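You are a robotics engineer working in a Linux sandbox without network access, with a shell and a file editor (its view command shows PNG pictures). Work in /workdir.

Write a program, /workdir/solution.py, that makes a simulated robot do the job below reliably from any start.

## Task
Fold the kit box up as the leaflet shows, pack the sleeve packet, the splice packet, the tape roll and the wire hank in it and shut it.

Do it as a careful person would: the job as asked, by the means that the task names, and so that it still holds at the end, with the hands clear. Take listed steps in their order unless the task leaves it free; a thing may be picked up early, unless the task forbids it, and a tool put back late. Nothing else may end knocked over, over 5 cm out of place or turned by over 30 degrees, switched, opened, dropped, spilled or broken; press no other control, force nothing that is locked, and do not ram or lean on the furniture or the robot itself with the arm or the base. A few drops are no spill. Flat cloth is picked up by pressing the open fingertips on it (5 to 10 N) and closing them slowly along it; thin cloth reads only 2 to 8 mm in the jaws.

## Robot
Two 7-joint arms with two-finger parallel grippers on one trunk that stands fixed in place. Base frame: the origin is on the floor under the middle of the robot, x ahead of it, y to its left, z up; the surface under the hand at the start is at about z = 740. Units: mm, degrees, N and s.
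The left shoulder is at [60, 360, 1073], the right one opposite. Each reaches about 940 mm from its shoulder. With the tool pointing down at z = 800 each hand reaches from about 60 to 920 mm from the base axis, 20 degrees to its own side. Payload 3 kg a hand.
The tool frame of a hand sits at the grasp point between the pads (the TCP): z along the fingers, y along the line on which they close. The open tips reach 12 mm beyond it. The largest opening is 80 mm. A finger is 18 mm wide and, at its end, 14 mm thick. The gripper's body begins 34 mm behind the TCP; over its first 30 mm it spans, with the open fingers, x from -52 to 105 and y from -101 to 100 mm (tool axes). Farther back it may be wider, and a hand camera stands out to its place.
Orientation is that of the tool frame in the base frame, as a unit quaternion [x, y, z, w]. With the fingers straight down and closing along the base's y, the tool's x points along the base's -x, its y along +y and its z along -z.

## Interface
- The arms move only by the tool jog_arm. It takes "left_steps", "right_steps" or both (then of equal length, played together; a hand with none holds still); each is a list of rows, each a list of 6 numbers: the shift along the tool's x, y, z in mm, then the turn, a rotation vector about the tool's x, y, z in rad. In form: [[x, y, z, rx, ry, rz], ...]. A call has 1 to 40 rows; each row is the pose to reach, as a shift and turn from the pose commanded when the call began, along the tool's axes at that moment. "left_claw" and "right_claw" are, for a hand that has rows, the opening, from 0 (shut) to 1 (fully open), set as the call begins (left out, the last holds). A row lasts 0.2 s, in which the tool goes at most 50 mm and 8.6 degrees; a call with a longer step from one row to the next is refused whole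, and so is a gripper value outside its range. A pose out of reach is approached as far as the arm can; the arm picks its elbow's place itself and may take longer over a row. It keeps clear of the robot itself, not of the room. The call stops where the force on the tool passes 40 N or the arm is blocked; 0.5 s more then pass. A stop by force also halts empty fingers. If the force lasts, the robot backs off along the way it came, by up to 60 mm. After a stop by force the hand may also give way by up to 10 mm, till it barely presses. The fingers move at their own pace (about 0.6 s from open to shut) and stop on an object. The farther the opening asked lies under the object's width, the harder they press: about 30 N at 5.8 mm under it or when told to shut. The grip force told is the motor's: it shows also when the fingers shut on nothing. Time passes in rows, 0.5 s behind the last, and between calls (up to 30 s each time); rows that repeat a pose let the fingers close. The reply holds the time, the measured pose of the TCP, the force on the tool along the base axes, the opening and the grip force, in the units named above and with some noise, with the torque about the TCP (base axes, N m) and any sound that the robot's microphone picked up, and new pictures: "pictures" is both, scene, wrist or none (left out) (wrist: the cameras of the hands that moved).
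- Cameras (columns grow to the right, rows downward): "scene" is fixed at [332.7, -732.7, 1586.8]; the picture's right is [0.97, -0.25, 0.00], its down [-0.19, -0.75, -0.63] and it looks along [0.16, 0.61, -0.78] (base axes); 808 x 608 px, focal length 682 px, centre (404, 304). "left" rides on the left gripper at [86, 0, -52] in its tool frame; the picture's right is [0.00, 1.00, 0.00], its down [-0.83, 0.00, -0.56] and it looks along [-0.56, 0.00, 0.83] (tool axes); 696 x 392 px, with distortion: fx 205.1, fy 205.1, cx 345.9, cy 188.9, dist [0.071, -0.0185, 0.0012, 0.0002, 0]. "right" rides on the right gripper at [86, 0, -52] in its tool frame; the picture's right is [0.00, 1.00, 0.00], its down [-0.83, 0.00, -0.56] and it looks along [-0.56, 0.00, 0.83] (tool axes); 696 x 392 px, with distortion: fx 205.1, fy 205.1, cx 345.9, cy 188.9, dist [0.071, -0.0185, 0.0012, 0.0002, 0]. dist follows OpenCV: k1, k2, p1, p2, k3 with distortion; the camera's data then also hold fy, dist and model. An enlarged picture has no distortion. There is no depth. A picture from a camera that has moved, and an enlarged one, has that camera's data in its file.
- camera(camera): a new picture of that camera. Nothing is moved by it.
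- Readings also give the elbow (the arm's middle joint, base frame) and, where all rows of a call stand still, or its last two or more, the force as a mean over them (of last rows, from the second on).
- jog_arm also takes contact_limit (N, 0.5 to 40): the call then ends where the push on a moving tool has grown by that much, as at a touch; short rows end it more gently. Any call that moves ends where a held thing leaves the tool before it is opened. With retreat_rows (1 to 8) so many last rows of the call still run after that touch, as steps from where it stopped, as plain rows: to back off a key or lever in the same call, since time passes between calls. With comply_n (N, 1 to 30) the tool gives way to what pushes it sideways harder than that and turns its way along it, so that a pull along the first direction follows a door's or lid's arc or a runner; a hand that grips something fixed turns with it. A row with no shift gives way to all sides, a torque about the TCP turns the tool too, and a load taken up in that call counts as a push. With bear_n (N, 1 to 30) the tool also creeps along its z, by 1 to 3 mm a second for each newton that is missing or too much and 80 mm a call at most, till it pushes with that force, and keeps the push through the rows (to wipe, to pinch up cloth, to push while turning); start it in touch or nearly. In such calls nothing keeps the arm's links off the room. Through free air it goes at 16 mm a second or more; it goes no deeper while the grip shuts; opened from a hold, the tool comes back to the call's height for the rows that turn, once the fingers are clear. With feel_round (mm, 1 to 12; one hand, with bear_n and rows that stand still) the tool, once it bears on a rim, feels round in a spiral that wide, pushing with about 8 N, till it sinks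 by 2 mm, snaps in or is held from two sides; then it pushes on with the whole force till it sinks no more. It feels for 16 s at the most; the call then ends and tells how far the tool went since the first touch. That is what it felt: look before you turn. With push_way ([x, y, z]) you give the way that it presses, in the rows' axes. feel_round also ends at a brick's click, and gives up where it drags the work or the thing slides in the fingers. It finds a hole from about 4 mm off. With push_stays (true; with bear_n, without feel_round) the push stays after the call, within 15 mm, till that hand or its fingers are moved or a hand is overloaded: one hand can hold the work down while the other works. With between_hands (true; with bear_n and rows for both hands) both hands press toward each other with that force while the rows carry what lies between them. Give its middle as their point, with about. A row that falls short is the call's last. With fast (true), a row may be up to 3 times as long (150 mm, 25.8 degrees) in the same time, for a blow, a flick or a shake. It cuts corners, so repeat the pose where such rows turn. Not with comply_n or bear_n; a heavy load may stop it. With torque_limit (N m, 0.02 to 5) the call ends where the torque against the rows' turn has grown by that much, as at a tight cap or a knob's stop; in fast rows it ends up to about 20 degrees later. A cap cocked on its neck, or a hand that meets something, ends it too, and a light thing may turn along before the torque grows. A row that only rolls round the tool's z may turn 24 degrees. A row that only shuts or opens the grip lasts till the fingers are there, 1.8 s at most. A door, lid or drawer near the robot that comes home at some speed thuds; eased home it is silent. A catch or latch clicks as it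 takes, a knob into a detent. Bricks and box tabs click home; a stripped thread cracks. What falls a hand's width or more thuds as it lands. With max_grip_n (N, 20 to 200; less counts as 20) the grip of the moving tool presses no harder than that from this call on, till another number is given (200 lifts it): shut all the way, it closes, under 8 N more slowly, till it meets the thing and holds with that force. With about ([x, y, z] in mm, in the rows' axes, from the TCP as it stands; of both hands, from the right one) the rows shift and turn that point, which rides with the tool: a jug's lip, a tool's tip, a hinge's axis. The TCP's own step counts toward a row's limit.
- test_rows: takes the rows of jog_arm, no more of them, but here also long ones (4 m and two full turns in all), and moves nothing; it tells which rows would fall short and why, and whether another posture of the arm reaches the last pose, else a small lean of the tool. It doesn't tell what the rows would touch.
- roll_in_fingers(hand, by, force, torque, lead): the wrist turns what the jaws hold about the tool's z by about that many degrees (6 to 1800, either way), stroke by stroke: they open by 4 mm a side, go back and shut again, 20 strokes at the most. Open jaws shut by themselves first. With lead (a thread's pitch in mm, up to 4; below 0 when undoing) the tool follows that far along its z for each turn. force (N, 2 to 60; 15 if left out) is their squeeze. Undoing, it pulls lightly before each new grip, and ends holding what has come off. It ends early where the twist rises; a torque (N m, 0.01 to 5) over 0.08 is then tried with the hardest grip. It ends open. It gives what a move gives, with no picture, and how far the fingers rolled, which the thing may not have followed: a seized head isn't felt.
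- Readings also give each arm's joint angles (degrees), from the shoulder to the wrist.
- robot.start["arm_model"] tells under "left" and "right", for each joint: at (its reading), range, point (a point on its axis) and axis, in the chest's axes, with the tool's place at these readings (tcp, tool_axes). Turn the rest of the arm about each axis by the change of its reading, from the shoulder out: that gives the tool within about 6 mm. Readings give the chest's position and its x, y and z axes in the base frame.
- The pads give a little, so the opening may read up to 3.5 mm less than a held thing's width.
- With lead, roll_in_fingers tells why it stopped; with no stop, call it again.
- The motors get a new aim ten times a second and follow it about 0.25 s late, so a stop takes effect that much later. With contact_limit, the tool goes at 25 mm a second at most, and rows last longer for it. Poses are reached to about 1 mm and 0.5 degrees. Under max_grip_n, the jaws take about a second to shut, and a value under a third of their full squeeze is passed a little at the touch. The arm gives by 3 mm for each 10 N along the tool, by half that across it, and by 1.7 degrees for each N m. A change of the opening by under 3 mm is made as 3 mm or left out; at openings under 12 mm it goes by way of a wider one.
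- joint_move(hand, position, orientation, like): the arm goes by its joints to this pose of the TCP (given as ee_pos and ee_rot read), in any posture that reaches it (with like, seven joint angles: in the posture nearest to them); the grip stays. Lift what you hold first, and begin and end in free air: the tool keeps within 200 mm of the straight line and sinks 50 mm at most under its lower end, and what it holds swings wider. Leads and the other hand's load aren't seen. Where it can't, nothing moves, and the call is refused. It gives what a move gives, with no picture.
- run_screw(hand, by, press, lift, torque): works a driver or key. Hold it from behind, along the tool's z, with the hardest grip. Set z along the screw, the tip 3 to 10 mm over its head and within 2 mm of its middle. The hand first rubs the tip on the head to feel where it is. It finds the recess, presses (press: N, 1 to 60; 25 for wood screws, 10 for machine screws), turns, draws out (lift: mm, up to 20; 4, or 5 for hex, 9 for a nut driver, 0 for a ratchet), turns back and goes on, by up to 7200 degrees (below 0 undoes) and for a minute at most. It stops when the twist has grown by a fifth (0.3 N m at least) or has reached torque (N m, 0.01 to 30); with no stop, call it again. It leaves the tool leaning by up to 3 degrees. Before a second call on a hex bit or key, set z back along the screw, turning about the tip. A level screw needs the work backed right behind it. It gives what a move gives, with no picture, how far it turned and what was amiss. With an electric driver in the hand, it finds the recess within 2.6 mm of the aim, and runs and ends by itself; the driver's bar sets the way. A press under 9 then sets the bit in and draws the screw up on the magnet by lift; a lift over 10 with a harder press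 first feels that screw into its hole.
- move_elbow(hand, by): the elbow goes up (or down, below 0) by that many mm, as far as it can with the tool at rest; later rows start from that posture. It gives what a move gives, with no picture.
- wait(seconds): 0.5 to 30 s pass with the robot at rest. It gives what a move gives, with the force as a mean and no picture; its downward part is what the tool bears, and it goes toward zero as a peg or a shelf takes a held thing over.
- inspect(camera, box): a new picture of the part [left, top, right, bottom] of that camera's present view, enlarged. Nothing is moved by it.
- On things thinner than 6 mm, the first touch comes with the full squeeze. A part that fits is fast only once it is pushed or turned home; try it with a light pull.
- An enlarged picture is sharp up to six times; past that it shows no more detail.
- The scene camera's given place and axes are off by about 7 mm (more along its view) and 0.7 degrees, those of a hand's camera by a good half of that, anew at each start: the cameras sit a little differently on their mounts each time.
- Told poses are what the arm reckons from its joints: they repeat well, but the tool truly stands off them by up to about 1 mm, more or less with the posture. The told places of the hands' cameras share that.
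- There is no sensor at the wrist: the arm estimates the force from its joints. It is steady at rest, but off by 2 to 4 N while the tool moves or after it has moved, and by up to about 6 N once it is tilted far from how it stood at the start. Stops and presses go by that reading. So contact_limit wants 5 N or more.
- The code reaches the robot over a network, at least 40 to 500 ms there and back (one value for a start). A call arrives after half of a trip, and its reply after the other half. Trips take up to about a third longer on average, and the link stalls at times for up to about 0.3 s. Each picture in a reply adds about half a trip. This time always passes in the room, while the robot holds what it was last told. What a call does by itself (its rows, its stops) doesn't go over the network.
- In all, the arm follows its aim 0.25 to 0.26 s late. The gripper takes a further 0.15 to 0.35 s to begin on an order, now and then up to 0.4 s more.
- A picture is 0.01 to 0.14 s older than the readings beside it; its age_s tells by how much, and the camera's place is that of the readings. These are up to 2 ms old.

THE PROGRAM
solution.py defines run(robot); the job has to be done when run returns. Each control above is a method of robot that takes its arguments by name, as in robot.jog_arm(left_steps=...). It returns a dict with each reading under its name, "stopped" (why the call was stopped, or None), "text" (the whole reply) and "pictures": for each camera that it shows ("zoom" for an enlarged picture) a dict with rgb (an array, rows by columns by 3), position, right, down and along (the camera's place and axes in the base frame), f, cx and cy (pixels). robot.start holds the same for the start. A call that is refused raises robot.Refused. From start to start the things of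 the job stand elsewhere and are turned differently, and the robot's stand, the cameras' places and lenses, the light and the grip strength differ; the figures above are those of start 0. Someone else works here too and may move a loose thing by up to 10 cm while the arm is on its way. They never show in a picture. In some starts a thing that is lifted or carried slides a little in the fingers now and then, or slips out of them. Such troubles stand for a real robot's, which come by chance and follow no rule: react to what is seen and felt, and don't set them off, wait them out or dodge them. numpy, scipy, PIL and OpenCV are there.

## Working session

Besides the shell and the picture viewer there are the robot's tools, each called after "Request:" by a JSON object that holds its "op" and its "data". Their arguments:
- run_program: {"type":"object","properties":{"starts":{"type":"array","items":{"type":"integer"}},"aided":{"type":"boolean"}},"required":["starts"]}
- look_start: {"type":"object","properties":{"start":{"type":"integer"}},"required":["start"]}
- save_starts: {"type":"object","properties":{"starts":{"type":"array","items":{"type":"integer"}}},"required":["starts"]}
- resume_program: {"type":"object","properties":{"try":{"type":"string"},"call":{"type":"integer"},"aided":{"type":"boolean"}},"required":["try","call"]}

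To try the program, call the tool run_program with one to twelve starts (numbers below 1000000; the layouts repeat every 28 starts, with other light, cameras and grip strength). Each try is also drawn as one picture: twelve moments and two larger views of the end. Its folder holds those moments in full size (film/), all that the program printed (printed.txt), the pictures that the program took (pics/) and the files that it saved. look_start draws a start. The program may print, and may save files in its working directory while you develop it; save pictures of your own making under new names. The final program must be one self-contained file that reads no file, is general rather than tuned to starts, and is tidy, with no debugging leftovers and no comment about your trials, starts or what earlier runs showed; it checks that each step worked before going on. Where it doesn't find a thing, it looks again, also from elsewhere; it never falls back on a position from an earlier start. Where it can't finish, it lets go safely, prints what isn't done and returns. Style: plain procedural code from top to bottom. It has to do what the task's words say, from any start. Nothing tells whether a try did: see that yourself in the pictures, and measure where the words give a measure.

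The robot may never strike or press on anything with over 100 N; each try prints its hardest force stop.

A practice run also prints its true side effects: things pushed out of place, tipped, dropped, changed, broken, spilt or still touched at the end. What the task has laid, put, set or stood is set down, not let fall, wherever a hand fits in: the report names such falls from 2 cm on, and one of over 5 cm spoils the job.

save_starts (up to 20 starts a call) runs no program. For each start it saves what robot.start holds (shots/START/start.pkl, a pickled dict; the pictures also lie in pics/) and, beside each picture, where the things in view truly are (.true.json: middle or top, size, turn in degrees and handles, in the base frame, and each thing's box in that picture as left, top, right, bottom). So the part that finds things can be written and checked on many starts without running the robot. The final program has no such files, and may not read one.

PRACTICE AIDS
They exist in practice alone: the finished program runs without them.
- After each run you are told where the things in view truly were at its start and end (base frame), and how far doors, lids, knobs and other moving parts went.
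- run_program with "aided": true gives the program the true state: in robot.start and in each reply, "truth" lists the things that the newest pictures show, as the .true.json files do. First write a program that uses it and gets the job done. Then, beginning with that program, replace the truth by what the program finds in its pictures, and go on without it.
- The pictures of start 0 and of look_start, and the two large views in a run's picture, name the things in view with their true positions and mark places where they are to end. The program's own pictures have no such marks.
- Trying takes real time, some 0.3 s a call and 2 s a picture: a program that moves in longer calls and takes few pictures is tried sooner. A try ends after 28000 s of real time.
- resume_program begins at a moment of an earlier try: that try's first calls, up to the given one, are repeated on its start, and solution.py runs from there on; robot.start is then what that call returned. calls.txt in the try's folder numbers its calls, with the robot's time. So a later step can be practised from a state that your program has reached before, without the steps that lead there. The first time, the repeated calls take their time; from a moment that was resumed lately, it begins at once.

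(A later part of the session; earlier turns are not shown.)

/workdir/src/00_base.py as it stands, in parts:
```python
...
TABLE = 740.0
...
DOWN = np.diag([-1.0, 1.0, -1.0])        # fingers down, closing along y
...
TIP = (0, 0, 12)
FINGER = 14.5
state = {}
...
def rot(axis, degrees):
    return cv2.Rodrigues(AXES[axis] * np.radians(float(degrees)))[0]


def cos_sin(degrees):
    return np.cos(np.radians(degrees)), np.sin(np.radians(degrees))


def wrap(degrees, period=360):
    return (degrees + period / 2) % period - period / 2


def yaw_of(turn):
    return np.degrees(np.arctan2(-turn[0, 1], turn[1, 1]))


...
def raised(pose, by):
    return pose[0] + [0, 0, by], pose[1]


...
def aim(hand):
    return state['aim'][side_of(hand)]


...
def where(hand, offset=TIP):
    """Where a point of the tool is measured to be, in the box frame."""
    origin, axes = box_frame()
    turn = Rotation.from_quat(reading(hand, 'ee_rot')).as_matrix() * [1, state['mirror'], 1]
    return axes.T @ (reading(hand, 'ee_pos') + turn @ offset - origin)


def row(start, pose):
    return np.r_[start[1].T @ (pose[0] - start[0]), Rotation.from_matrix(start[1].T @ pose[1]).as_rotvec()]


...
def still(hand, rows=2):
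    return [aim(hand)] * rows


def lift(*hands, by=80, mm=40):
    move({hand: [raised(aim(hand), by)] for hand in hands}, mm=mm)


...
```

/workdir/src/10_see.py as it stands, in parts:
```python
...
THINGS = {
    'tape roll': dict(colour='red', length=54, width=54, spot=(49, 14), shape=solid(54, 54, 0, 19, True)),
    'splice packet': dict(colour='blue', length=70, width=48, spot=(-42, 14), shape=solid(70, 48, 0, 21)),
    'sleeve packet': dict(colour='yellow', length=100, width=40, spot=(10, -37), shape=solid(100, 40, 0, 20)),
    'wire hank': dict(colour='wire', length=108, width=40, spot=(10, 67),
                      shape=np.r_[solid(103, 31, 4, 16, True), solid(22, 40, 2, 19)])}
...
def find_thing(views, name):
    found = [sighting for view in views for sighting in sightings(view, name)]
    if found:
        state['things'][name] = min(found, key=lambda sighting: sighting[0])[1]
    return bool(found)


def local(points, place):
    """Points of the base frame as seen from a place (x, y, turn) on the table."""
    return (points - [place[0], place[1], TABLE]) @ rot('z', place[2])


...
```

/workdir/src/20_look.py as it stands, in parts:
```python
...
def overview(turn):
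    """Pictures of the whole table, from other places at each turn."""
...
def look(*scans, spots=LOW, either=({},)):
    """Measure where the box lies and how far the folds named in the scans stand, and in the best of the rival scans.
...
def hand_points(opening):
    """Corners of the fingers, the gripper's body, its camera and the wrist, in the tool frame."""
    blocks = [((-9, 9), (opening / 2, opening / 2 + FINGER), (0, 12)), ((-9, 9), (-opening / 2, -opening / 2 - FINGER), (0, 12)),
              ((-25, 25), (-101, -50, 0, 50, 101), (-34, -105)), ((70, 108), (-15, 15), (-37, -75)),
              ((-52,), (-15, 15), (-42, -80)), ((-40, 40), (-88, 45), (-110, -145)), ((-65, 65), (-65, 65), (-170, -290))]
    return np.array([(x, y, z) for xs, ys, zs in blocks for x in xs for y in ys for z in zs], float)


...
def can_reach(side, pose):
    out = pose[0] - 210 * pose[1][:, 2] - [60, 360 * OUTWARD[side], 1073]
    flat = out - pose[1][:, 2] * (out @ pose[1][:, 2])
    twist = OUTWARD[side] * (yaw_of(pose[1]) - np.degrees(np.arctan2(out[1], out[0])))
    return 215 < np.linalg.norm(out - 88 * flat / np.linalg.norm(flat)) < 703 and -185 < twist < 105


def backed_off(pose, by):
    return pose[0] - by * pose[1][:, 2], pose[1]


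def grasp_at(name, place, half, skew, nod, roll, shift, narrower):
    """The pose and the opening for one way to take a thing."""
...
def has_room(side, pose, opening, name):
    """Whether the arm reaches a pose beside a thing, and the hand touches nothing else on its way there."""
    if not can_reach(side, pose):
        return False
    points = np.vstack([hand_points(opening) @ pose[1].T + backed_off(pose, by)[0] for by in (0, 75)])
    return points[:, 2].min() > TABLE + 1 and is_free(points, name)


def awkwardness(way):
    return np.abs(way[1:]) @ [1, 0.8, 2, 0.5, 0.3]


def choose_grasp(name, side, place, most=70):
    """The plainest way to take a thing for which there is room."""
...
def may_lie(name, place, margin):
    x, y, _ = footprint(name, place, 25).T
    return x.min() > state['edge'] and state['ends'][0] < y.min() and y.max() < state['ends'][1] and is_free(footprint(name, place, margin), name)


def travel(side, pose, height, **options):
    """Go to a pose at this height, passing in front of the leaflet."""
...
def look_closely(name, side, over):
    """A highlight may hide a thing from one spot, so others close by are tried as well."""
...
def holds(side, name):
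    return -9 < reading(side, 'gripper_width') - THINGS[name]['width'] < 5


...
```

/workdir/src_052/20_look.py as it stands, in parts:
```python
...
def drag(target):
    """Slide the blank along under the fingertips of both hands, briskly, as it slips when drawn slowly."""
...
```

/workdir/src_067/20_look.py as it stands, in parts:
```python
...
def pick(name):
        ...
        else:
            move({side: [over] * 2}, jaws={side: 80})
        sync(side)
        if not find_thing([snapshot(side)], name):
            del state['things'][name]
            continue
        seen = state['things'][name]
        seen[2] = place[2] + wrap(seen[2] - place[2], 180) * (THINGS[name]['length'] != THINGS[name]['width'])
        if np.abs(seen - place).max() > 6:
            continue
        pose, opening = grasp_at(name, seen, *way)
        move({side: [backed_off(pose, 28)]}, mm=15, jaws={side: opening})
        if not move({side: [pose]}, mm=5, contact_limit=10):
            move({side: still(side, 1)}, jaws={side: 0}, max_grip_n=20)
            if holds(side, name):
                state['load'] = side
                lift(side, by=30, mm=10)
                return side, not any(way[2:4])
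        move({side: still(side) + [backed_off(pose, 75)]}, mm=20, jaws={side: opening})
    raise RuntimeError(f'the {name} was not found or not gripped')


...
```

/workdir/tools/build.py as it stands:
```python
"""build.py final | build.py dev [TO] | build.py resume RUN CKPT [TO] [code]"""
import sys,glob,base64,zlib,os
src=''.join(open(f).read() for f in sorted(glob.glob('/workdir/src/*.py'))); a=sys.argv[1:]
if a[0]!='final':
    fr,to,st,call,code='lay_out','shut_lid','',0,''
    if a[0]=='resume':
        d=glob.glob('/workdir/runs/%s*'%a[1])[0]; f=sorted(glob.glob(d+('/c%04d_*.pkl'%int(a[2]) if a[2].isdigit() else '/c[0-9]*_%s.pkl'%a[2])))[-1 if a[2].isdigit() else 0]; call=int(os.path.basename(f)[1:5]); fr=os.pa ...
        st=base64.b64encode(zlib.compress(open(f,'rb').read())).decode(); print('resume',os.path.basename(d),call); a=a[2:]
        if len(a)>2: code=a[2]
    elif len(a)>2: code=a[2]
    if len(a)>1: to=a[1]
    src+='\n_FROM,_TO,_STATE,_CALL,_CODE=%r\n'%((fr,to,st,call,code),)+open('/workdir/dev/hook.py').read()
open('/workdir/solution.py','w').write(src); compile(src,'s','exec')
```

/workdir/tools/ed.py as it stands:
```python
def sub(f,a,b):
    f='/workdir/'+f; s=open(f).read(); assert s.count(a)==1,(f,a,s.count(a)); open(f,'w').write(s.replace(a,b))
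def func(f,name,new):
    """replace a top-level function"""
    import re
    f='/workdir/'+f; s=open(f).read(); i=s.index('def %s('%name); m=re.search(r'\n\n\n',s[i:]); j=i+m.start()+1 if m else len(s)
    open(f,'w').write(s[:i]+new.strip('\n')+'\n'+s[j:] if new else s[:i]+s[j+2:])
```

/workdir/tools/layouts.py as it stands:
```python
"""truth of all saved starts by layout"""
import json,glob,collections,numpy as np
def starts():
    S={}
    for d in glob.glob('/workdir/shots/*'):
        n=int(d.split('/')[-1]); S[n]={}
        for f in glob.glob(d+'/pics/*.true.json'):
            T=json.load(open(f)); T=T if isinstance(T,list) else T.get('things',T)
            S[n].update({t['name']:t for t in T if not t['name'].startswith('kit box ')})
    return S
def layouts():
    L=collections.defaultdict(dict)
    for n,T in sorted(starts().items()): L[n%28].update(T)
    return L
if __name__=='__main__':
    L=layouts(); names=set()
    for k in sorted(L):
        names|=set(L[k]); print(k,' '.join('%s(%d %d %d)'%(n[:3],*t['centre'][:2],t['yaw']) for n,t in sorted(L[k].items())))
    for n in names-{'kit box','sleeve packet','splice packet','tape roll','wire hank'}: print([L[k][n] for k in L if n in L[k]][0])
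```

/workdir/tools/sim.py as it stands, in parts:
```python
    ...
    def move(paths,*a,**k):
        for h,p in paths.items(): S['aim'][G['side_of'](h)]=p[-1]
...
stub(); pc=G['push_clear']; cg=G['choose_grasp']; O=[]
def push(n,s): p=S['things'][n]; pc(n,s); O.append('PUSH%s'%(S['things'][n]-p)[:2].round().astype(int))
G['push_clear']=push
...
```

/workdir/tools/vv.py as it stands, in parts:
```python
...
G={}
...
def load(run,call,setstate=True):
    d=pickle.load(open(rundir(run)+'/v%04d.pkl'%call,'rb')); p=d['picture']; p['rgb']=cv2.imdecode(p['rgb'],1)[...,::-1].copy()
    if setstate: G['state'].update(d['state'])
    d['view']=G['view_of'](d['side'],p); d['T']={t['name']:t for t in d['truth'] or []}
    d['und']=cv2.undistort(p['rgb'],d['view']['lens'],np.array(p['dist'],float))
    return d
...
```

```bash
cd /workdir/tools; python - <<'E'
from ed import *
func('src/20_look.py','push_clear','''
def choose_push(name, side, place):
    """Where the shut fingers start and end to push a thing that there is no room to take to where there is."""
    pushes = []
    for bearing in range(0, 360, 45):
        way = rot('z', place[2] + bearing)[:, 0]
        grasp = may_lie(name, place + 55 * way, 5) and choose_grasp(name, side, place + 55 * way)
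        behind = -(THINGS[name]['shape'] @ rot('z', bearing))[:, 0].min()
        for yaw, nod, roll in itertools.product(range(0, 360, 30), (0, -15, -27), (0, -15, 15, -26, 26)) if grasp else ():
            turn = rot('y', nod) @ rot('x', roll) @ rot('z', place[2] + bearing + yaw) @ DOWN
            finger = np.abs(cos_sin(yaw)) @ [9, FINGER]
            poses = [((gone - behind - finger) * way + [place[0], place[1], TABLE + 12] - turn @ TIP, turn) for gone in (-12, 55)]
            if all(has_room(side, pose, 0, name) for pose in poses):
                pushes.append((awkwardness(grasp) + bearing % 90 + (abs(wrap(yaw, 180)) - nod + abs(roll)) / 2 + abs(yaw_of(turn)) / 10, poses))
    if not pushes:
        raise RuntimeError(f'there is no room to take the {name}')
    return min(pushes, key=lambda push: push[0])[1]


def push_clear(name, side, start, end):
    if not move({side: [start]}, mm=5, contact_limit=10, jaws={side: 0}):
        move({side: [end]}, mm=5, contact_limit=10)
        state['things'][name] += (aim(side)[0] - start[0]) * [0.85, 0.85, 0]
    move({side: [backed_off((0.9 * aim(side)[0] + 0.1 * start[0], start[1]), by) for by in (0, 75)]}, mm=15)


def take(name, side, pose, opening):
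    move({side: [backed_off(pose, 28)]}, mm=15, jaws={side: opening})
    if not move({side: [pose]}, mm=5, contact_limit=10):
        move({side: still(side, 1)}, jaws={side: 0}, max_grip_n=20)
        if holds(side, name):
            state['load'] = side
            lift(side, by=30, mm=10)
            return True
    move({side: still(side) + [backed_off(pose, 75)]}, mm=20, jaws={side: opening})
    return False
''')
func('src/20_look.py','pick','''
def pick(name):
    """Take a thing up after a close look. Gives the hand, and whether it holds the thing squarely."""
    misses = 0
    for _ in range(12):
        if name not in state['things']:
            if misses > 2:
                break
            find_thing(overview(misses), name)
            misses += 1
            continue
        place = state['things'][name]
        side = 'left' if place[1] > state['model']['place'][1] else 'right'
        way = choose_grasp(name, side, place)
        plan = grasp_at(name, place, *way) if way else choose_push(name, side, place)
        over = backed_off(plan[0], 75)
        if np.linalg.norm(row(aim(side), over) * [1, 1, 1, 80, 80, 80]) > 60:
            travel(side, over, 130, jaws={side: 80})
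        if not look_closely(name, side, over):
            del state['things'][name]
            continue
        seen = state['things'][name]
        seen[2] = place[2] + wrap(seen[2] - place[2], 180) * (THINGS[name]['length'] != THINGS[name]['width'])
        change = np.abs(seen - place).max()
        if not way and change < 3:
            push_clear(name, side, *plan)
        elif way and change < 6 and take(name, side, *grasp_at(name, seen, *way)):
            return side, not any(way[2:4])
    raise RuntimeError(f'the {name} was not found or not gripped')
''')
E
python sim.py 0 | grep -E "FAIL|^5|Coun"; cd ..;  python tools/build.py resume 067_start61 389 shut_lid "state['ends']=(-730,520); pack(); shut_lid()"
```

```text
5 | tap spl FAIL there is no room to take the sleeve packet 0.7s
Counter({(False, True): 12, (False, False): 1})
resume 067_start61 389
```

Request:
{"op": "resume_program", "data": {"try": "067_start61", "call": 389, "aided": true}}

```text
start 61: the program crashed; ended at 1232 s after 244 calls; force stops 0; side effects: none; picture: runs/069_start61/film.png
truly, at the start (base frame, mm): kit box middle [563.0, -153.0, 741.0], turned 3.0 degrees; sleeve packet middle [869.0, -411.0, 750.0], turned -21.0 degrees; kit box inside top [563.0, -152.0, 743.0], turned 3.0 degrees; splice packet middle [721.0, -553.0, 750.0], turned 56.0 degrees; tape roll middle [724.0, 359.0, 749.0], turned -77.0 degrees; wire hank middle [831.0, 207.0, 750.0], turned -71.0 degrees; kit box lid middle [549.0, 88.0, 741.0], turned to 0.0 degrees (shut 90.0, open 0.0); kit box inner wall middle [573.0, -336.0, 741.0], turned to -0.0 degrees (shut 90.0, open 0.0); kit box lid flap middle [543.0, 201.0, 741.0], turned to 0.0 degrees (shut 90.0, open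 0.0); kit box wall top middle [571.0, -306.0, 741.0], turned to -0.0 degrees (shut 90.0, open 0.0); kit box left lid wing middle [442.0, 85.0, 741.0], turned to 0.0 degrees (shut 90.0, open 0.0); kit box right lid wing middle [657.0, 97.0, 741.0], turned to 0.0 degrees (shut 90.0, open 0.0); kit box front wall middle [569.0, -276.0, 741.0], turned to -0.0 degrees (shut 90.0, open 0.0); kit box back wall middle [556.0, -30.0, 741.0], turned to -0.0 degrees (shut 90.0, open 0.0); kit box left front ear middle [452.0, -282.0, 741.0], turned to -0.0 degrees (shut 90.0, open 0.0); kit box left back ear middle [438.0, -37.0, 741.0], turned to 0.0 degrees (shut 90.0, open 0.0)
truly, at the end (base frame, mm): kit box middle [554.0, -79.0, 741.0], turned 1.0 degrees; sleeve packet middle [869.0, -411.0, 750.0], turned -21.0 degrees; kit box inside top [554.0, -78.0, 743.0], turned 1.0 degrees; splice packet middle [511.0, -64.0, 753.0], turned 1.0 degrees; tape roll middle [602.0, -64.0, 752.0], turned -76.0 degrees; wire hank middle [831.0, 207.0, 750.0], turned -71.0 degrees; kit box wall top middle [555.0, -173.0, 795.0], turned to 89.0 degrees (shut 90.0, open 0.0); kit box front wall middle [555.0, -176.0, 768.0], turned to 89.5 degrees (shut 90.0, open 0.0); kit box inner wall middle [555.0, -169.0, 769.0], turned to 90.2 degrees (shut 90.0, open 0.0); kit box left front ear middle [493.0, -173.0, 768.0], turned to 89.6 degrees (shut 90.0, open 0.0); kit box right front ear middle [618.0, -172.0, 768.0], turned to 89.6 degrees (shut 90.0, open 0.0); kit box lid middle [552.0, 162.0, 742.0], turned to -1.3 degrees (shut 90.0, open 0.0); kit box right lid wing middle [639.0, 166.0, 763.0], turned to 88.8 degrees (shut 90.0, open 0.0); kit box left lid wing middle [464.0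, 165.0, 763.0], turned to 88.4 degrees (shut 90.0, open 0.0); kit box back wall middle [553.0, 44.0, 742.0], turned to 1.2 degrees (shut 90.0, open 0.0); kit box right back ear middle [616.0, 16.0, 768.0], turned to 86.6 degrees (shut 90.0, open 0.0)
truly, parts that move: kit box lid turns from 90 (shut) to 0 (open) degrees: 0 at the start, -1.3 to 0 on the way, -1.3 at the end; kit box inner wall turns from 90 (shut) to 0 (open) degrees: -0 at the start, -0 to 90.2 on the way, 90.2 at the end; kit box lid flap turns from 90 (shut) to 0 (open) degrees: 0 at the start, 0 to 58.2 on the way, 58.2 at the end; kit box wall top turns from 90 (shut) to 0 (open) degrees: -0 at the start, -0 to 89 on the way, 89 at the end; kit box left lid wing turns from 90 (shut) to 0 (open) degrees: 0 at the start, 0 to 88.4 on the way, 88.4 at the end; kit box right lid wing turns from 90 (shut) to 0 (open) degrees: 0 at the start, 0 to 88.8 on the way, 88.8 at the end; kit box front wall turns from 90 (shut) to 0 (open) degrees: -0 at the start, -0 to 89.5 on the way, 89.5 at the end; kit box back wall turns from 90 (shut) to 0 (open) degrees: -0 at the start, -0 to 1.2 on the way, 1.2 at the end
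Traceback (most recent call last):
  File "solution.py", line 1710, in run
    if _CODE: return exec(_CODE,globals())
                     ~~~~^^^^^^^^^^^^^^^^^
  File "<string>", line 1, in <module>
  File "solution.py", line 1673, in wrapped
    try: r=f(*a,**k)
           ~^^^^^^^^
  File "solution.py", line 1510, in pack
    raise RuntimeError('the ' + ' and the '.join(todo) + ' could not be packed')
RuntimeError: the sleeve packet and the wire hank could not be packed
```

```bash
cd /workdir/tools; python - <<'E'
from vv import *
globals().update({k:v for k,v in G.items() if k[0]!='_'})
S=G['state']; S.update(pickle.load(open(sorted(glob.glob('/workdir/runs/067_start61/c04*_pack.pkl'))[1],'rb'))); S['ends']=(-730,520)
side='right'; way=rot('z',250)[:,0]; R=[]
for yaw in range(0,360,15):
  for nod in (0,-10,-20,-27):
    for roll in (15,26,32):
        turn=rot('y',nod)@rot('x',roll)@rot('z',250+yaw)@DOWN
        p=((-32-np.abs(cos_sin(yaw))@[9,14.5])*way+[870,-407,752]-turn@TIP,turn)
        pts=np.vstack([hand_points(0)@turn.T+backed_off(p,b)[0] for b in (0,75)]); x,y,z=local(pts,S['leaflet']).T; y=np.where((z<280)&(x>.7*z-15),y,-999)
        if can_reach(side,p) and z.min()>1: R.append((round(y.max()),yaw,nod,roll,round(z.min()),np.tile(hand_points(0),(2,1))[y.argmax()].tolist()))
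print(*sorted(R)[:8],sep='\n')
E
```

```text
(-227, 195, -20, 26, 1, [-52.0, -15.0, -42.0])
(-217, 180, -27, 15, 4, [-52.0, 15.0, -42.0])
(-216, 180, -20, 15, 5, [-52.0, 15.0, -42.0])
(-215, 195, -27, 15, 1, [-52.0, -15.0, -42.0])
(-214, 195, -20, 15, 5, [-52.0, -15.0, -42.0])
(-207, 210, -20, 15, 5, [-25.0, -101.0, -34.0])
(-197, 165, -27, 15, 2, [-25.0, 101.0, -34.0])
(-197, 165, -20, 15, 6, [-25.0, 101.0, -34.0])
```

```bash
cd /workdir/tools; python - <<'E'
from ed import *
func('src/20_look.py','choose_push','''
def choose_drag(name, side, place):
    """Where the shut fingers start and end to slide a thing that there is no room to take to where there is."""
    drags = []
    for bearing in range(0, 360, 30):
        spot = place + 70 * rot('z', bearing)[:, 0]
        way = may_lie(name, spot, 10) and may_lie(name, (place + spot) / 2, 0) and choose_grasp(name, side, spot)
        for yaw, nod, roll in itertools.product(range(-90, 91, 15), (0, -12, -25), (0, -15, 15)) if way else ():
            turn = rot('y', nod) @ rot('x', roll) @ rot('z', yaw) @ DOWN
            poses = [([x, y, TABLE + 18] - turn @ TIP, turn) for x, y, _ in (place, spot)]
            if all(has_room(side, pose, 0, name) for pose in poses):
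                drags.append((2 * awkwardness(way) - nod + abs(roll) + abs(yaw) / 10, poses))
    if not drags:
        raise RuntimeError(f'there is no room to take the {name}')
    return min(drags, key=lambda drag: drag[0])[1]
''')
func('src/20_look.py','push_clear','''
def drag_clear(name, side, start, end):
    move({side: [backed_off(start, 20)]}, mm=10, jaws={side: 0})
    move({side: [start]}, mm=2, contact_limit=6)
    height = aim(side)[0][2] - start[0][2]
    if height < 14:
        move({side: [raised(start, height - 2)] * 2 + [raised(end, height - 2)]}, mm=18)
        state['things'][name] += 0.9 * (end[0] - start[0])
    move({side: [backed_off(aim(side), 75)]}, mm=15)
''')
sub('src/20_look.py',"else choose_push(","else choose_drag(")
sub('src/20_look.py',"""        change = np.abs(seen - place).max()
        if not way and change < 3:
            push_clear(name, side, *plan)
        elif way and change < 6 and take(name, side, *grasp_at(name, seen, *way)):
""","""        if np.abs(seen - place).max() > 6:
            continue
        if not way:
            drag_clear(name, side, *plan)
        elif take(name, side, *grasp_at(name, seen, *way)):
""")
E
sed -i 's/push_clear/drag_clear/g' sim.py ../dev/hook.py; sed -i "s/def push(n,s): p=S\['things'\]\[n\]; pc(n,s)/def push(n,s,*a): p=S['things'][n].copy(); pc(n,s,*a)/" sim.py; python sim.py 20 | grep -E "FAIL|^5|Coun"; cd ..;  python tools/build.py resume 067_start61 389 shut_lid "state['ends']=(-730,520); pack_thing('splice packet'); pack_thing('sleeve packet'); pack(); shut_lid()"
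```

```text
5 | tap spl PUSH[-55 -32] sle wir 0.7s
5 moved sle [ 953. -465.  164.] | tap spl FAIL there is no room to take the sleeve packet 1.0s
5 moved sle [ 966. -411.  141.] | tap spl FAIL there is no room to take the sleeve packet 0.6s
5 moved sle [ 934. -397.  162.] | tap spl FAIL there is no room to take the sleeve packet 0.6s
5 moved sle [ 935. -390.  147.] | tap spl FAIL there is no room to take the sleeve packet 0.5s
20 moved tap [934. 318.  34.] wir>[610 455] | FAIL there is no room to take the tape roll 0.4s
Counter({(True, True): 255, (False, True): 13, (True, False): 5})
resume 067_start61 389
```

Request:
{"op": "resume_program", "data": {"try": "067_start61", "call": 389, "aided": true}}

```text
start 61: the program ran to its end; ended at 1123 s after 161 calls; force stops 0; side effects: none; picture: runs/070_start61/film.png
truly, at the start (base frame, mm): kit box middle [563.0, -153.0, 741.0], turned 3.0 degrees; sleeve packet middle [869.0, -411.0, 750.0], turned -21.0 degrees; kit box inside top [563.0, -152.0, 743.0], turned 3.0 degrees; splice packet middle [721.0, -553.0, 750.0], turned 56.0 degrees; tape roll middle [724.0, 359.0, 749.0], turned -77.0 degrees; wire hank middle [831.0, 207.0, 750.0], turned -71.0 degrees; kit box lid middle [549.0, 88.0, 741.0], turned to 0.0 degrees (shut 90.0, open 0.0); kit box inner wall middle [573.0, -336.0, 741.0], turned to -0.0 degrees (shut 90.0, open 0.0); kit box lid flap middle [543.0, 201.0, 741.0], turned to 0.0 degrees (shut 90.0, open 0.0); kit box wall top middle [571.0, -306.0, 741.0], turned to -0.0 degrees (shut 90.0, open 0.0); kit box left lid wing middle [442.0, 85.0, 741.0], turned to 0.0 degrees (shut 90.0, open 0.0); kit box right lid wing middle [657.0, 97.0, 741.0], turned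 to 0.0 degrees (shut 90.0, open 0.0); kit box front wall middle [569.0, -276.0, 741.0], turned to -0.0 degrees (shut 90.0, open 0.0); kit box back wall middle [556.0, -30.0, 741.0], turned to -0.0 degrees (shut 90.0, open 0.0); kit box left front ear middle [452.0, -282.0, 741.0], turned to -0.0 degrees (shut 90.0, open 0.0); kit box left back ear middle [438.0, -37.0, 741.0], turned to 0.0 degrees (shut 90.0, open 0.0)
truly, at the end (base frame, mm): kit box middle [555.0, -78.0, 741.0], turned 1.0 degrees; kit box wall top middle [556.0, -172.0, 795.0], turned to 89.0 degrees (shut 90.0, open 0.0); kit box front wall middle [556.0, -175.0, 768.0], turned to 89.5 degrees (shut 90.0, open 0.0); kit box lid flap middle [556.0, -163.0, 771.0], turned to 86.8 degrees (shut 90.0, open 0.0); kit box inner wall middle [556.0, -168.0, 769.0], turned to 90.2 degrees (shut 90.0, open 0.0); kit box back wall middle [554.0, 20.0, 768.0], turned to 87.6 degrees (shut 90.0, open 0.0); kit box lid middle [555.0, -71.0, 794.0], turned to 92.9 degrees (shut 90.0, open 0.0); kit box left lid wing middle [468.0, -75.0, 773.0], turned to 88.3 degrees (shut 90.0, open 0.0); kit box right lid wing middle [643.0, -73.0, 773.0], turned to 88.4 degrees (shut 90.0, open 0.0); kit box left side middle [464.0, -79.0, 768.0], turned to 89.4 degrees (shut 90.0, open 0.0); kit box right side middle [647.0, -77.0, 768.0], turned to 89.4 degrees (shut 90.0, open 0.0); leaflet middle [875.0, -105.0, 873.0], turned -98.0 degrees
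truly, parts that move: kit box lid turns from 90 (shut) to 0 (open) degrees: 0 at the start, -1.3 to 92.9 on the way, 92.9 at the end; kit box inner wall turns from 90 (shut) to 0 (open) degrees: -0 at the start, -0 to 90.2 on the way, 90.2 at the end; kit box lid flap turns from 90 (shut) to 0 (open) degrees: 0 at the start, 0 to 98.3 on the way, 86.8 at the end; kit box wall top turns from 90 (shut) to 0 (open) degrees: -0 at the start, -0 to 89.9 on the way, 89 at the end; kit box left lid wing turns from 90 (shut) to 0 (open) degrees: 0 at the start, 0 to 88.4 on the way, 88.3 at the end; kit box right lid wing turns from 90 (shut) to 0 (open) degrees: 0 at the start, 0 to 88.8 on the way, 88.4 at the end; kit box front wall turns from 90 (shut) to 0 (open) degrees: -0 at the start, -0 to 90.5 on the way, 89.5 at the end; kit box back wall turns from 90 (shut) to 0 (open) degrees: -0 at the start, -0 to 90.5 on the way, 87.6 at the end
```

```bash
cd /workdir; python tools/sm.py 070 | cut -c1-600 | head -5; grep -E "sleeve" runs/070_start61/log.txt | grep -v None | cut -c1-110 | sed 's/, / /g; s/\.0//g' | grep -v choose | head; grep drag_clear runs/070_start61/trace.txt | sed 's/|b.*//' | head -8
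```

```text
070_start61 pick spl; pack spl; dc:sleeve packet right; pick sle; pack sle; pick wir; put_ wir; pack wir; pick wir; pack wir; #484; pl:; cl:Lb=88 B=50 L=45; gt:w9.7 B=48; t:Lb=90 Rb=90 B=88 L=93 Fl=87; #550 DONE t1123
413  824 find_thing  sleeve packet MISS d[1 -1 1]
415  826 find_thing  sleeve packet [868 -409 159] err[1 -2 0] d[1 -1 1]
418  830 find_thing  sleeve packet MISS d[1 -1 1]
420  832 find_thing  sleeve packet [868 -409 159] err[1 -2 0] d[1 -1 1]
425  842 drag_clear sleeve packet right    d[1 -1 1]
428  847 find_thing  sleeve packet [807 -444 159] err[1 -1 0] d[1 -1 1]
431  850 find_thing  sleeve packet [808 -444 159] err[0 -1 0] d[1 -1 1]
436  858 pick sleeve packet  d[1 -1 1]
441  874 pack_thing sleeve packet  d[1 -1 1]
464  913 find_thing  sleeve packet MISS d[1 -1 1]
422 836 drag_clear d[1 -1 1] |f [307.7 -333.4 37.8] F[0 -1 2] w31.8 
423 839 drag_clear d[1 -1 1] |f [311.6 -333.9 24.0] F[2 0 2] w0.0 
424 840 drag_clear d[1 -1 1] |f [250.1 -368.3 23.6] F[1 0 5] w0.0 
425 842 drag_clear d[1 -1 1] |f [234.2 -368.4 93.6] F[1 -1 2] w0.0 
```

```bash
cd /workdir; sed -i 's/move({side: \[backed_off(start, 20)\]}, mm=10, jaws={side: 0})/move({side: [backed_off(start, 20)] * 3}, mm=10, jaws={side: 0})/' src/20_look.py; python tools/build.py dev
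```

```text
(no output)
```

Request:
{"op": "run_program", "data": {"starts": [146,120,123,154,127,136], "aided": true}}

```text
start 146: the program ran to its end; ended at 1131 s after 548 calls; force stops 0; side effects: none; picture: runs/071_start146/film.png
truly, at the start (base frame, mm): kit box middle [597.0, -143.0, 741.0], turned 15.0 degrees; sleeve packet middle [623.0, -436.0, 750.0], turned 9.0 degrees; kit box inside top [597.0, -142.0, 743.0], turned 15.0 degrees; splice packet middle [768.0, -448.0, 750.0], turned 166.0 degrees; tape roll middle [737.0, 123.0, 749.0], turned -132.0 degrees; wire hank middle [640.0, 286.0, 750.0], turned 85.0 degrees; kit box lid flap middle [504.0, 199.0, 741.0], turned to 0.0 degrees (shut 90.0, open 0.0); kit box lid middle [534.0, 89.0, 741.0], turned to 0.0 degrees (shut 90.0, open 0.0); kit box right lid wing middle [637.0, 121.0, 741.0], turned to 0.0 degrees (shut 90.0, open 0.0); kit box left lid wing middle [429.0, 65.0, 741.0], turned to 0.0 degrees (shut 90.0, open 0.0); kit box left front ear middle [515.0, -293.0, 741.0], turned to -0.0 degrees (shut 90.0, open 0.0); kit box back wall middle [565.0, -24.0, 741.0], turned to -0.0 degrees (shut 90.0, open 0.0); kit box left side middle [483.0, -174.0, 741.0], turned to 0.0 degrees (shut 90.0, open 0.0); kit box right back ear middle [679.0, 6.0, 741.0], turned to 0.0 degrees (shut 90.0, open 0.0); kit box front wall middle [629.0, -262.0, 741.0], turned to -0.0 degrees (shut 90.0, open 0.0); kit box wall top middle [637.0, -291.0, 741.0], turned to -0.0 degrees (shut 90.0, open 0.0)
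truly, at the end (base frame, mm): kit box wall top middle [567.0, -174.0, 795.0], turned to 89.9 degrees (shut 90.0, open 0.0); kit box front wall middle [567.0, -178.0, 768.0], turned to 89.5 degrees (shut 90.0, open 0.0); kit box lid flap middle [567.0, -166.0, 770.0], turned to 86.6 degrees (shut 90.0, open 0.0); kit box inner wall middle [567.0, -171.0, 768.0], turned to 89.3 degrees (shut 90.0, open 0.0); kit box back wall middle [568.0, 17.0, 768.0], turned to 87.6 degrees (shut 90.0, open 0.0); kit box lid middle [568.0, -74.0, 793.0], turned to 93.1 degrees (shut 90.0, open 0.0); kit box left lid wing middle [480.0, -77.0, 772.0], turned to 88.2 degrees (shut 90.0, open 0.0); kit box right lid wing middle [655.0, -78.0, 772.0], turned to 88.8 degrees (shut 90.0, open 0.0); kit box left side middle [476.0, -80.0, 768.0], turned to 89.4 degrees (shut 90.0, open 0.0); kit box right side middle [660.0, -81.0, 768.0], turned to 89.4 degrees (shut 90.0, open 0.0); leaflet middle [981.0, -34.0, 873.0], turned -80.0 degrees
truly, parts that move: kit box lid flap turns from 90 (shut) to 0 (open) degrees: 0 at the start, -7.6 to 100.1 on the way, 86.6 at the end; kit box lid turns from 90 (shut) to 0 (open) degrees: 0 at the start, -2 to 93.1 on the way, 93.1 at the end; kit box right lid wing turns from 90 (shut) to 0 (open) degrees: 0 at the start, 0 to 153.2 on the way, 88.8 at the end; kit box left lid wing turns from 90 (shut) to 0 (open) degrees: 0 at the start, 0 to 151.2 on the way, 88.2 at the end; kit box left front ear turns from 90 (shut) to 0 (open) degrees: -0 at the start, -12.6 to 150.8 on the way, 89.6 at the end; kit box back wall turns from 90 (shut) to 0 (open) degrees: -0 at the start, -0.8 to 88.9 on the way, 87.6 at the end; kit box left side turns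 from 90 (shut) to 0 (open) degrees: 0 at the start, 0 to 142.1 on the way, 89.4 at the end; kit box right back ear turns from 90 (shut) to 0 (open) degrees: 0 at the start, -4.9 to 147.3 on the way, 89.5 at the end
The kit box is folded, packed and shut.

start 120: the program ran to its end; ended at 1165 s after 573 calls; force stops 0; side effects: none; picture: runs/071_start120/film.png
truly, at the start (base frame, mm): kit box middle [472.0, -85.0, 741.0], turned -14.0 degrees; sleeve packet middle [566.0, -410.0, 750.0], turned 177.0 degrees; kit box inside top [472.0, -83.0, 743.0], turned -14.0 degrees; splice packet middle [685.0, -216.0, 750.0], turned 29.0 degrees; tape roll middle [506.0, 394.0, 749.0], turned 75.0 degrees; wire hank middle [389.0, 362.0, 750.0], turned 177.0 degrees; kit box right front ear middle [556.0, -233.0, 741.0], turned to -0.0 degrees (shut 90.0, open 0.0); kit box inner wall middle [426.0, -262.0, 741.0], turned to -0.0 degrees (shut 90.0, open 0.0); kit box wall top middle [434.0, -233.0, 741.0], turned to -0.0 degrees (shut 90.0, open 0.0); kit box front wall middle [441.0, -204.0, 741.0], turned to -0.0 degrees (shut 90.0, open 0.0); leaflet middle [784.0, 57.0, 873.0], turned -96.0 degrees; kit box right side middle [586.0, -114.0, 741.0], turned to 0.0 degrees (shut 90.0, open 0.0); kit box right lid wing middle [637.0, 126.0, 741.0], turned to 0.0 degrees (shut 90.0, open 0.0); kit box lid flap middle [560.0, 259.0, 741.0], turned to 0.0 degrees (shut 90.0, open 0.0); kit box lid middle [532.0, 149.0, 741.0], turned to 0.0 degrees (shut 90.0, open 0.0); kit box right back ear middle [616.0, 5.0, 741.0], turned to 0.0 degrees (shut 90.0, open 0.0)
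truly, at the end (base frame, mm): kit box wall top middle [490.0, -170.0, 795.0], turned to 89.8 degrees (shut 90.0, open 0.0); kit box front wall middle [490.0, -173.0, 768.0], turned to 89.5 degrees (shut 90.0, open 0.0); kit box inner wall middle [490.0, -166.0, 768.0], turned to 89.5 degrees (shut 90.0, open 0.0); kit box lid flap middle [490.0, -162.0, 770.0], turned to 86.6 degrees (shut 90.0, open 0.0); kit box back wall middle [486.0, 21.0, 768.0], turned to 87.7 degrees (shut 90.0, open 0.0); kit box lid middle [488.0, -69.0, 793.0], turned to 93.2 degrees (shut 90.0, open 0.0); kit box left back ear middle [424.0, 16.0, 768.0], turned to 89.5 degrees (shut 90.0, open 0.0); kit box right lid wing middle [576.0, -71.0, 772.0], turned to 88.2 degrees (shut 90.0, open 0.0); kit box left lid wing middle [400.0, -74.0, 772.0], turned to 88.2 degrees (shut 90.0, open 0.0); kit box right side middle [580.0, -75.0, 768.0], turned to 89.4 degrees (shut 90.0, open 0.0); kit box left side middle [396.0, -78.0, 768.0], turned to 89.4 degrees (shut 90.0, open 0.0); leaflet middle [784.0, 57.0, 873.0], turned -96.0 degrees
truly, parts that move: kit box right front ear turns from 90 (shut) to 0 (open) degrees: -0 at the start, -4.9 to 148.5 on the way, 89.6 at the end; kit box inner wall turns from 90 (shut) to 0 (open) degrees: -0 at the start, -1.4 to 111.4 on the way, 89.5 at the end; kit box wall top turns from 90 (shut) to 0 (open) degrees: -0 at the start, -0.1 to 96 on the way, 89.8 at the end; kit box front wall turns from 90 (shut) to 0 (open) degrees: -0 at the start, -2.7 to 92.3 on the way, 89.5 at the end; kit box right side turns from 90 (shut) to 0 (open) degrees: 0 at the start, 0 to 137.9 on the way, 89.4 at the end; kit box right lid wing turns from 90 (shut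) to 0 (open) degrees: 0 at the start, -0.1 to 152 on the way, 88.2 at the end; kit box lid flap turns from 90 (shut) to 0 (open) degrees: 0 at the start, -15.8 to 99.8 on the way, 86.6 at the end; kit box lid turns from 90 (shut) to 0 (open) degrees: 0 at the start, -1.6 to 93.2 on the way, 93.2 at the end
The kit box is folded, packed and shut.

start 123: the program ran to its end; ended at 1078 s after 544 calls; force stops 1, the hardest at 56 N; side effects: none; picture: runs/071_start123/film.png
truly, at the start (base frame, mm): kit box middle [504.0, -26.0, 741.0], turned 1.0 degrees; sleeve packet middle [412.0, -335.0, 750.0], turned -104.0 degrees; kit box inside top [504.0, -25.0, 743.0], turned 1.0 degrees; splice packet middle [580.0, -404.0, 750.0], turned -16.0 degrees; tape roll middle [557.0, 466.0, 749.0], turned -26.0 degrees; wire hank middle [435.0, 527.0, 750.0], turned 151.0 degrees; kit box right front ear middle [625.0, -146.0, 741.0], turned to -0.0 degrees (shut 90.0, open 0.0); kit box inner wall middle [508.0, -209.0, 741.0], turned to -0.0 degrees (shut 90.0, open 0.0); kit box wall top middle [507.0, -179.0, 741.0], turned to -0.0 degrees (shut 90.0, open 0.0); kit box front wall middle [507.0, -149.0, 741.0], turned to -0.0 degrees (shut 90.0, open 0.0); kit box right side middle [622.0, -24.0, 741.0], turned to 0.0 degrees (shut 90.0, open 0.0); kit box right lid wing middle [606.0, 221.0, 741.0], turned to 0.0 degrees (shut 90.0, open 0.0); kit box left front ear middle [389.0, -151.0, 741.0], turned to -0.0 degrees (shut 90.0, open 0.0); leaflet middle [800.0, 22.0, 873.0], turned -105.0 degrees; kit box lid flap middle [496.0, 328.0, 741.0], turned to 0.0 degrees (shut 90.0, open 0.0); kit box lid middle [499.0, 215.0, 741.0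], turned to 0.0 degrees (shut 90.0, open 0.0)
truly, at the end (base frame, mm): kit box wall top middle [482.0, -174.0, 795.0], turned to 90.2 degrees (shut 90.0, open 0.0); kit box front wall middle [482.0, -178.0, 768.0], turned to 89.5 degrees (shut 90.0, open 0.0); kit box inner wall middle [482.0, -170.0, 768.0], turned to 89.1 degrees (shut 90.0, open 0.0); kit box lid flap middle [482.0, -166.0, 769.0], turned to 86.4 degrees (shut 90.0, open 0.0); kit box back wall middle [481.0, 17.0, 768.0], turned to 87.7 degrees (shut 90.0, open 0.0); kit box lid middle [482.0, -74.0, 793.0], turned to 93.4 degrees (shut 90.0, open 0.0); kit box left lid wing middle [395.0, -77.0, 772.0], turned to 89.6 degrees (shut 90.0, open 0.0); kit box right lid wing middle [569.0, -76.0, 772.0], turned to 88.3 degrees (shut 90.0, open 0.0); kit box left side middle [390.0, -81.0, 768.0], turned to 89.5 degrees (shut 90.0, open 0.0); kit box right side middle [573.0, -80.0, 768.0], turned to 89.4 degrees (shut 90.0, open 0.0); leaflet middle [800.0, 22.0, 873.0], turned -105.0 degrees
truly, parts that move: kit box right front ear turns from 90 (shut) to 0 (open) degrees: -0 at the start, -4 to 148.4 on the way, 89.6 at the end; kit box inner wall turns from 90 (shut) to 0 (open) degrees: -0 at the start, -0.1 to 111.2 on the way, 89.1 at the end; kit box wall top turns from 90 (shut) to 0 (open) degrees: -0 at the start, -0.1 to 96.6 on the way, 90.2 at the end; kit box front wall turns from 90 (shut) to 0 (open) degrees: -0 at the start, -0.5 to 92.5 on the way, 89.5 at the end; kit box right side turns from 90 (shut) to 0 (open) degrees: 0 at the start, -0.1 to 137.3 on the way, 89.4 at the end; kit box right lid wing turns from 90 (shut) to 0 (open) degrees: 0 at the start, 0 to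 152.2 on the way, 88.3 at the end; kit box left front ear turns from 90 (shut) to 0 (open) degrees: -0 at the start, -10.4 to 151.3 on the way, 89.6 at the end; kit box lid flap turns from 90 (shut) to 0 (open) degrees: 0 at the start, -11 to 100.1 on the way, 86.4 at the end
The kit box is folded, packed and shut.

start 154: the program ran to its end; ended at 1160 s after 569 calls; force stops 1, the hardest at 103 N; side effects: none; picture: runs/071_start154/film.png
truly, at the start (base frame, mm): kit box middle [641.0, -98.0, 741.0], turned 34.0 degrees; sleeve packet middle [568.0, -496.0, 750.0], turned 4.0 degrees; kit box inside top [640.0, -96.0, 743.0], turned 34.0 degrees; splice packet middle [690.0, -369.0, 750.0], turned 152.0 degrees; tape roll middle [673.0, 358.0, 749.0], turned 87.0 degrees; wire hank middle [647.0, 255.0, 750.0], turned 121.0 degrees; kit box left front ear middle [610.0, -265.0, 741.0], turned to -0.0 degrees (shut 90.0, open 0.0); kit box lid middle [507.0, 103.0, 741.0], turned to 0.0 degrees (shut 90.0, open 0.0); kit box left side middle [542.0, -163.0, 741.0], turned to 0.0 degrees (shut 90.0, open 0.0); kit box right lid wing middle [595.0, 166.0, 741.0], turned to 0.0 degrees (shut 90.0, open 0.0); kit box lid flap middle [444.0, 198.0, 741.0], turned to 0.0 degrees (shut 90.0, open 0.0); kit box left lid wing middle [415.0, 46.0, 741.0], turned to 0.0 degrees (shut 90.0, open 0.0); kit box back wall middle [572.0, 5.0, 741.0], turned to -0.0 degrees (shut 90.0, open 0.0); kit box front wall middle [709.0, -200.0, 741.0], turned to -0.0 degrees (shut 90.0, open 0.0); kit box right back ear middle [671.0, 70.0, 741.0], turned to 0.0 degrees (shut 90.0, open 0.0); kit box wall top middle [726.0, -225.0, 741.0], turned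 to 0.0 degrees (shut 90.0, open 0.0)
truly, at the end (base frame, mm): kit box wall top middle [559.0, -174.0, 795.0], turned to 89.8 degrees (shut 90.0, open 0.0); kit box front wall middle [559.0, -178.0, 768.0], turned to 89.5 degrees (shut 90.0, open 0.0); kit box inner wall middle [559.0, -171.0, 768.0], turned to 89.4 degrees (shut 90.0, open 0.0); kit box lid flap middle [559.0, -166.0, 769.0], turned to 86.5 degrees (shut 90.0, open 0.0); kit box back wall middle [557.0, 17.0, 768.0], turned to 87.7 degrees (shut 90.0, open 0.0); kit box lid middle [558.0, -74.0, 793.0], turned to 93.3 degrees (shut 90.0, open 0.0); kit box left lid wing middle [470.0, -78.0, 772.0], turned to 88.3 degrees (shut 90.0, open 0.0); kit box left side middle [466.0, -82.0, 768.0], turned to 89.4 degrees (shut 90.0, open 0.0); kit box right side middle [650.0, -80.0, 768.0], turned to 89.4 degrees (shut 90.0, open 0.0); leaflet middle [997.0, 64.0, 873.0], turned -89.0 degrees
truly, parts that move: kit box left front ear turns from 90 (shut) to 0 (open) degrees: -0 at the start, -8.3 to 152.1 on the way, 89.6 at the end; kit box lid turns from 90 (shut) to 0 (open) degrees: 0 at the start, -1.7 to 93.3 on the way, 93.3 at the end; kit box left side turns from 90 (shut) to 0 (open) degrees: 0 at the start, 0 to 140.1 on the way, 89.4 at the end; kit box right lid wing turns from 90 (shut) to 0 (open) degrees: 0 at the start, -0.2 to 152.3 on the way, 88.4 at the end; kit box lid flap turns from 90 (shut) to 0 (open) degrees: 0 at the start, -13.8 to 100.2 on the way, 86.5 at the end; kit box left lid wing turns from 90 (shut) to 0 (open) degrees: 0 at the start, -0.1 to 151.5 on the way, 88.3 at the end; kit box back wall turns from 90 (shut) to 0 (open) degrees: -0 at the start, -3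 to 90.1 on the way, 87.7 at the end; kit box front wall turns from 90 (shut) to 0 (open) degrees: -0 at the start, -0 to 92.8 on the way, 89.5 at the end
The kit box is folded, packed and shut.

start 127: the program ran to its end; ended at 1096 s after 553 calls; force stops 1, the hardest at 40 N; side effects: none; picture: runs/071_start127/film.png
truly, at the start (base frame, mm): kit box middle [416.0, -109.0, 741.0], turned 1.0 degrees; sleeve packet middle [408.0, -413.0, 750.0], turned -135.0 degrees; kit box inside top [416.0, -107.0, 743.0], turned 1.0 degrees; splice packet middle [611.0, -459.0, 750.0], turned 140.0 degrees; tape roll middle [780.0, 204.0, 749.0], turned 41.0 degrees; wire hank middle [420.0, 378.0, 750.0], turned 35.0 degrees; kit box right front ear middle [536.0, -230.0, 741.0], turned to -0.0 degrees (shut 90.0, open 0.0); kit box wall top middle [418.0, -262.0, 741.0], turned to -0.0 degrees (shut 90.0, open 0.0); kit box inner wall middle [419.0, -291.0, 741.0], turned to 0.0 degrees (shut 90.0, open 0.0); kit box front wall middle [418.0, -232.0, 741.0], turned to -0.0 degrees (shut 90.0, open 0.0); kit box right side middle [535.0, -107.0, 741.0], turned to 0.0 degrees (shut 90.0, open 0.0); leaflet middle [776.0, -154.0, 873.0], turned -86.0 degrees; kit box left front ear middle [300.0, -233.0, 741.0], turned to -0.0 degrees (shut 90.0, open 0.0); kit box right lid wing middle [521.0, 137.0, 741.0], turned to 0.0 degrees (shut 90.0, open 0.0); kit box right back ear middle [533.0, 15.0, 741.0], turned to 0.0 degrees (shut 90.0, open 0.0); kit box left side middle [298.0, -110.0, 741.0], turned to -0.0 degrees (shut 90.0, open 0.0)
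truly, at the end (base frame, mm): kit box middle [482.0, -80.0, 741.0], turned 0.0 degrees; kit box wall top middle [481.0, -174.0, 795.0], turned to 89.1 degrees (shut 90.0, open 0.0); kit box front wall middle [481.0, -177.0, 768.0], turned to 89.5 degrees (shut 90.0, open 0.0); kit box inner wall middle [481.0, -170.0, 769.0], turned to 90.1 degrees (shut 90.0, open 0.0); kit box lid flap middle [481.0, -166.0, 769.0], turned to 86.3 degrees (shut 90.0, open 0.0); kit box back wall middle [483.0, 17.0, 768.0], turned to 87.7 degrees (shut 90.0, open 0.0); kit box lid middle [482.0, -73.0, 793.0], turned to 93.4 degrees (shut 90.0, open 0.0); kit box left lid wing middle [394.0, -76.0, 772.0], turned to 88.0 degrees (shut 90.0, open 0.0); kit box left side middle [390.0, -80.0, 768.0], turned to 89.5 degrees (shut 90.0, open 0.0); kit box right lid wing middle [570.0, -77.0, 772.0], turned to 88.4 degrees (shut 90.0, open 0.0); kit box right side middle [574.0, -81.0, 768.0], turned to 89.5 degrees (shut 90.0, open 0.0); leaflet middle [776.0, -154.0, 873.0], turned -86.0 degrees
truly, parts that move: kit box right front ear turns from 90 (shut) to 0 (open) degrees: -0 at the start, -5.3 to 148.5 on the way, 89.6 at the end; kit box wall top turns from 90 (shut) to 0 (open) degrees: -0 at the start, -0.1 to 96.6 on the way, 89.1 at the end; kit box inner wall turns from 90 (shut) to 0 (open) degrees: 0 at the start, 0 to 110.7 on the way, 90.1 at the end; kit box front wall turns from 90 (shut) to 0 (open) degrees: -0 at the start, -1.2 to 92.2 on the way, 89.5 at the end; kit box right side turns from 90 (shut) to 0 (open) degrees: 0 at the start, 0 to 138.1 on the way, 89.5 at the end; kit box left front ear turns from 90 (shut) to 0 (open) degrees: -0 at the start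, -13.4 to 152.4 on the way, 89.6 at the end; kit box right lid wing turns from 90 (shut) to 0 (open) degrees: 0 at the start, 0 to 152.3 on the way, 88.4 at the end; kit box right back ear turns from 90 (shut) to 0 (open) degrees: 0 at the start, -5.4 to 147.7 on the way, 89.5 at the end
The kit box is folded, packed and shut.

start 136: the program ran to its end; ended at 1132 s after 546 calls; force stops 0; side effects: none; picture: runs/071_start136/film.png
truly, at the start (base frame, mm): kit box middle [562.0, -59.0, 741.0], turned -13.0 degrees; sleeve packet middle [889.0, -223.0, 750.0], turned 77.0 degrees; kit box inside top [562.0, -57.0, 743.0], turned -13.0 degrees; splice packet middle [533.0, -454.0, 750.0], turned -76.0 degrees; tape roll middle [781.0, 370.0, 749.0], turned -45.0 degrees; wire hank middle [547.0, 371.0, 750.0], turned -137.0 degrees; kit box inner wall middle [520.0, -237.0, 741.0], turned to -0.0 degrees (shut 90.0, open 0.0); kit box wall top middle [526.0, -208.0, 741.0], turned to -0.0 degrees (shut 90.0, open 0.0); kit box left lid wing middle [513.0, 204.0, 741.0], turned to 0.0 degrees (shut 90.0, open 0.0); kit box front wall middle [533.0, -179.0, 741.0], turned to -0.0 degrees (shut 90.0, open 0.0); kit box right front ear middle [648.0, -205.0, 741.0], turned to -0.0 degrees (shut 90.0, open 0.0); kit box lid flap middle [644.0, 286.0, 741.0], turned to 0.0 degrees (shut 90.0, open 0.0); kit box lid middle [617.0, 176.0, 741.0], turned to 0.0 degrees (shut 90.0, open 0.0); kit box left front ear middle [419.0, -151.0, 741.0], turned to -0.0 degrees (shut 90.0, open 0.0); kit box left back ear middle [475.0, 87.0, 741.0], turned to 0.0 degrees (shut 90.0, open 0.0); kit box right side middle [677.0, -86.0, 741.0],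 turned to 0.0 degrees (shut 90.0, open 0.0)
truly, at the end (base frame, mm): kit box wall top middle [558.0, -168.0, 795.0], turned to 89.1 degrees (shut 90.0, open 0.0); kit box front wall middle [558.0, -171.0, 768.0], turned to 89.5 degrees (shut 90.0, open 0.0); kit box lid flap middle [558.0, -160.0, 771.0], turned to 86.9 degrees (shut 90.0, open 0.0); kit box inner wall middle [558.0, -164.0, 769.0], turned to 90.2 degrees (shut 90.0, open 0.0); kit box back wall middle [552.0, 23.0, 768.0], turned to 87.6 degrees (shut 90.0, open 0.0); kit box lid middle [555.0, -67.0, 794.0], turned to 92.9 degrees (shut 90.0, open 0.0); kit box left lid wing middle [468.0, -74.0, 773.0], turned to 88.0 degrees (shut 90.0, open 0.0); kit box right lid wing middle [643.0, -68.0, 773.0], turned to 89.2 degrees (shut 90.0, open 0.0); kit box left side middle [464.0, -77.0, 768.0], turned to 89.4 degrees (shut 90.0, open 0.0); kit box right side middle [647.0, -72.0, 768.0], turned to 89.4 degrees (shut 90.0, open 0.0); leaflet middle [938.0, 59.0, 873.0], turned -91.0 degrees
truly, parts that move: kit box inner wall turns from 90 (shut) to 0 (open) degrees: -0 at the start, -0 to 110.6 on the way, 90.2 at the end; kit box wall top turns from 90 (shut) to 0 (open) degrees: -0 at the start, -0.1 to 93.8 on the way, 89.1 at the end; kit box left lid wing turns from 90 (shut) to 0 (open) degrees: 0 at the start, 0 to 150 on the way, 88 at the end; kit box front wall turns from 90 (shut) to 0 (open) degrees: -0 at the start, -0.7 to 92.5 on the way, 89.5 at the end; kit box right front ear turns from 90 (shut) to 0 (open) degrees: -0 at the start, -3.8 to 148.2 on the way, 89.6 at the end; kit box lid flap turns from 90 (shut) to 0 (open) degrees: 0 at the start, -23 to 100.3 on the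 way, 86.9 at the end; kit box lid turns from 90 (shut) to 0 (open) degrees: 0 at the start, -4.8 to 92.9 on the way, 92.9 at the end; kit box left front ear turns from 90 (shut) to 0 (open) degrees: -0 at the start, -10.1 to 151.9 on the way, 89.6 at the end
The kit box is folded, packed and shut.
```

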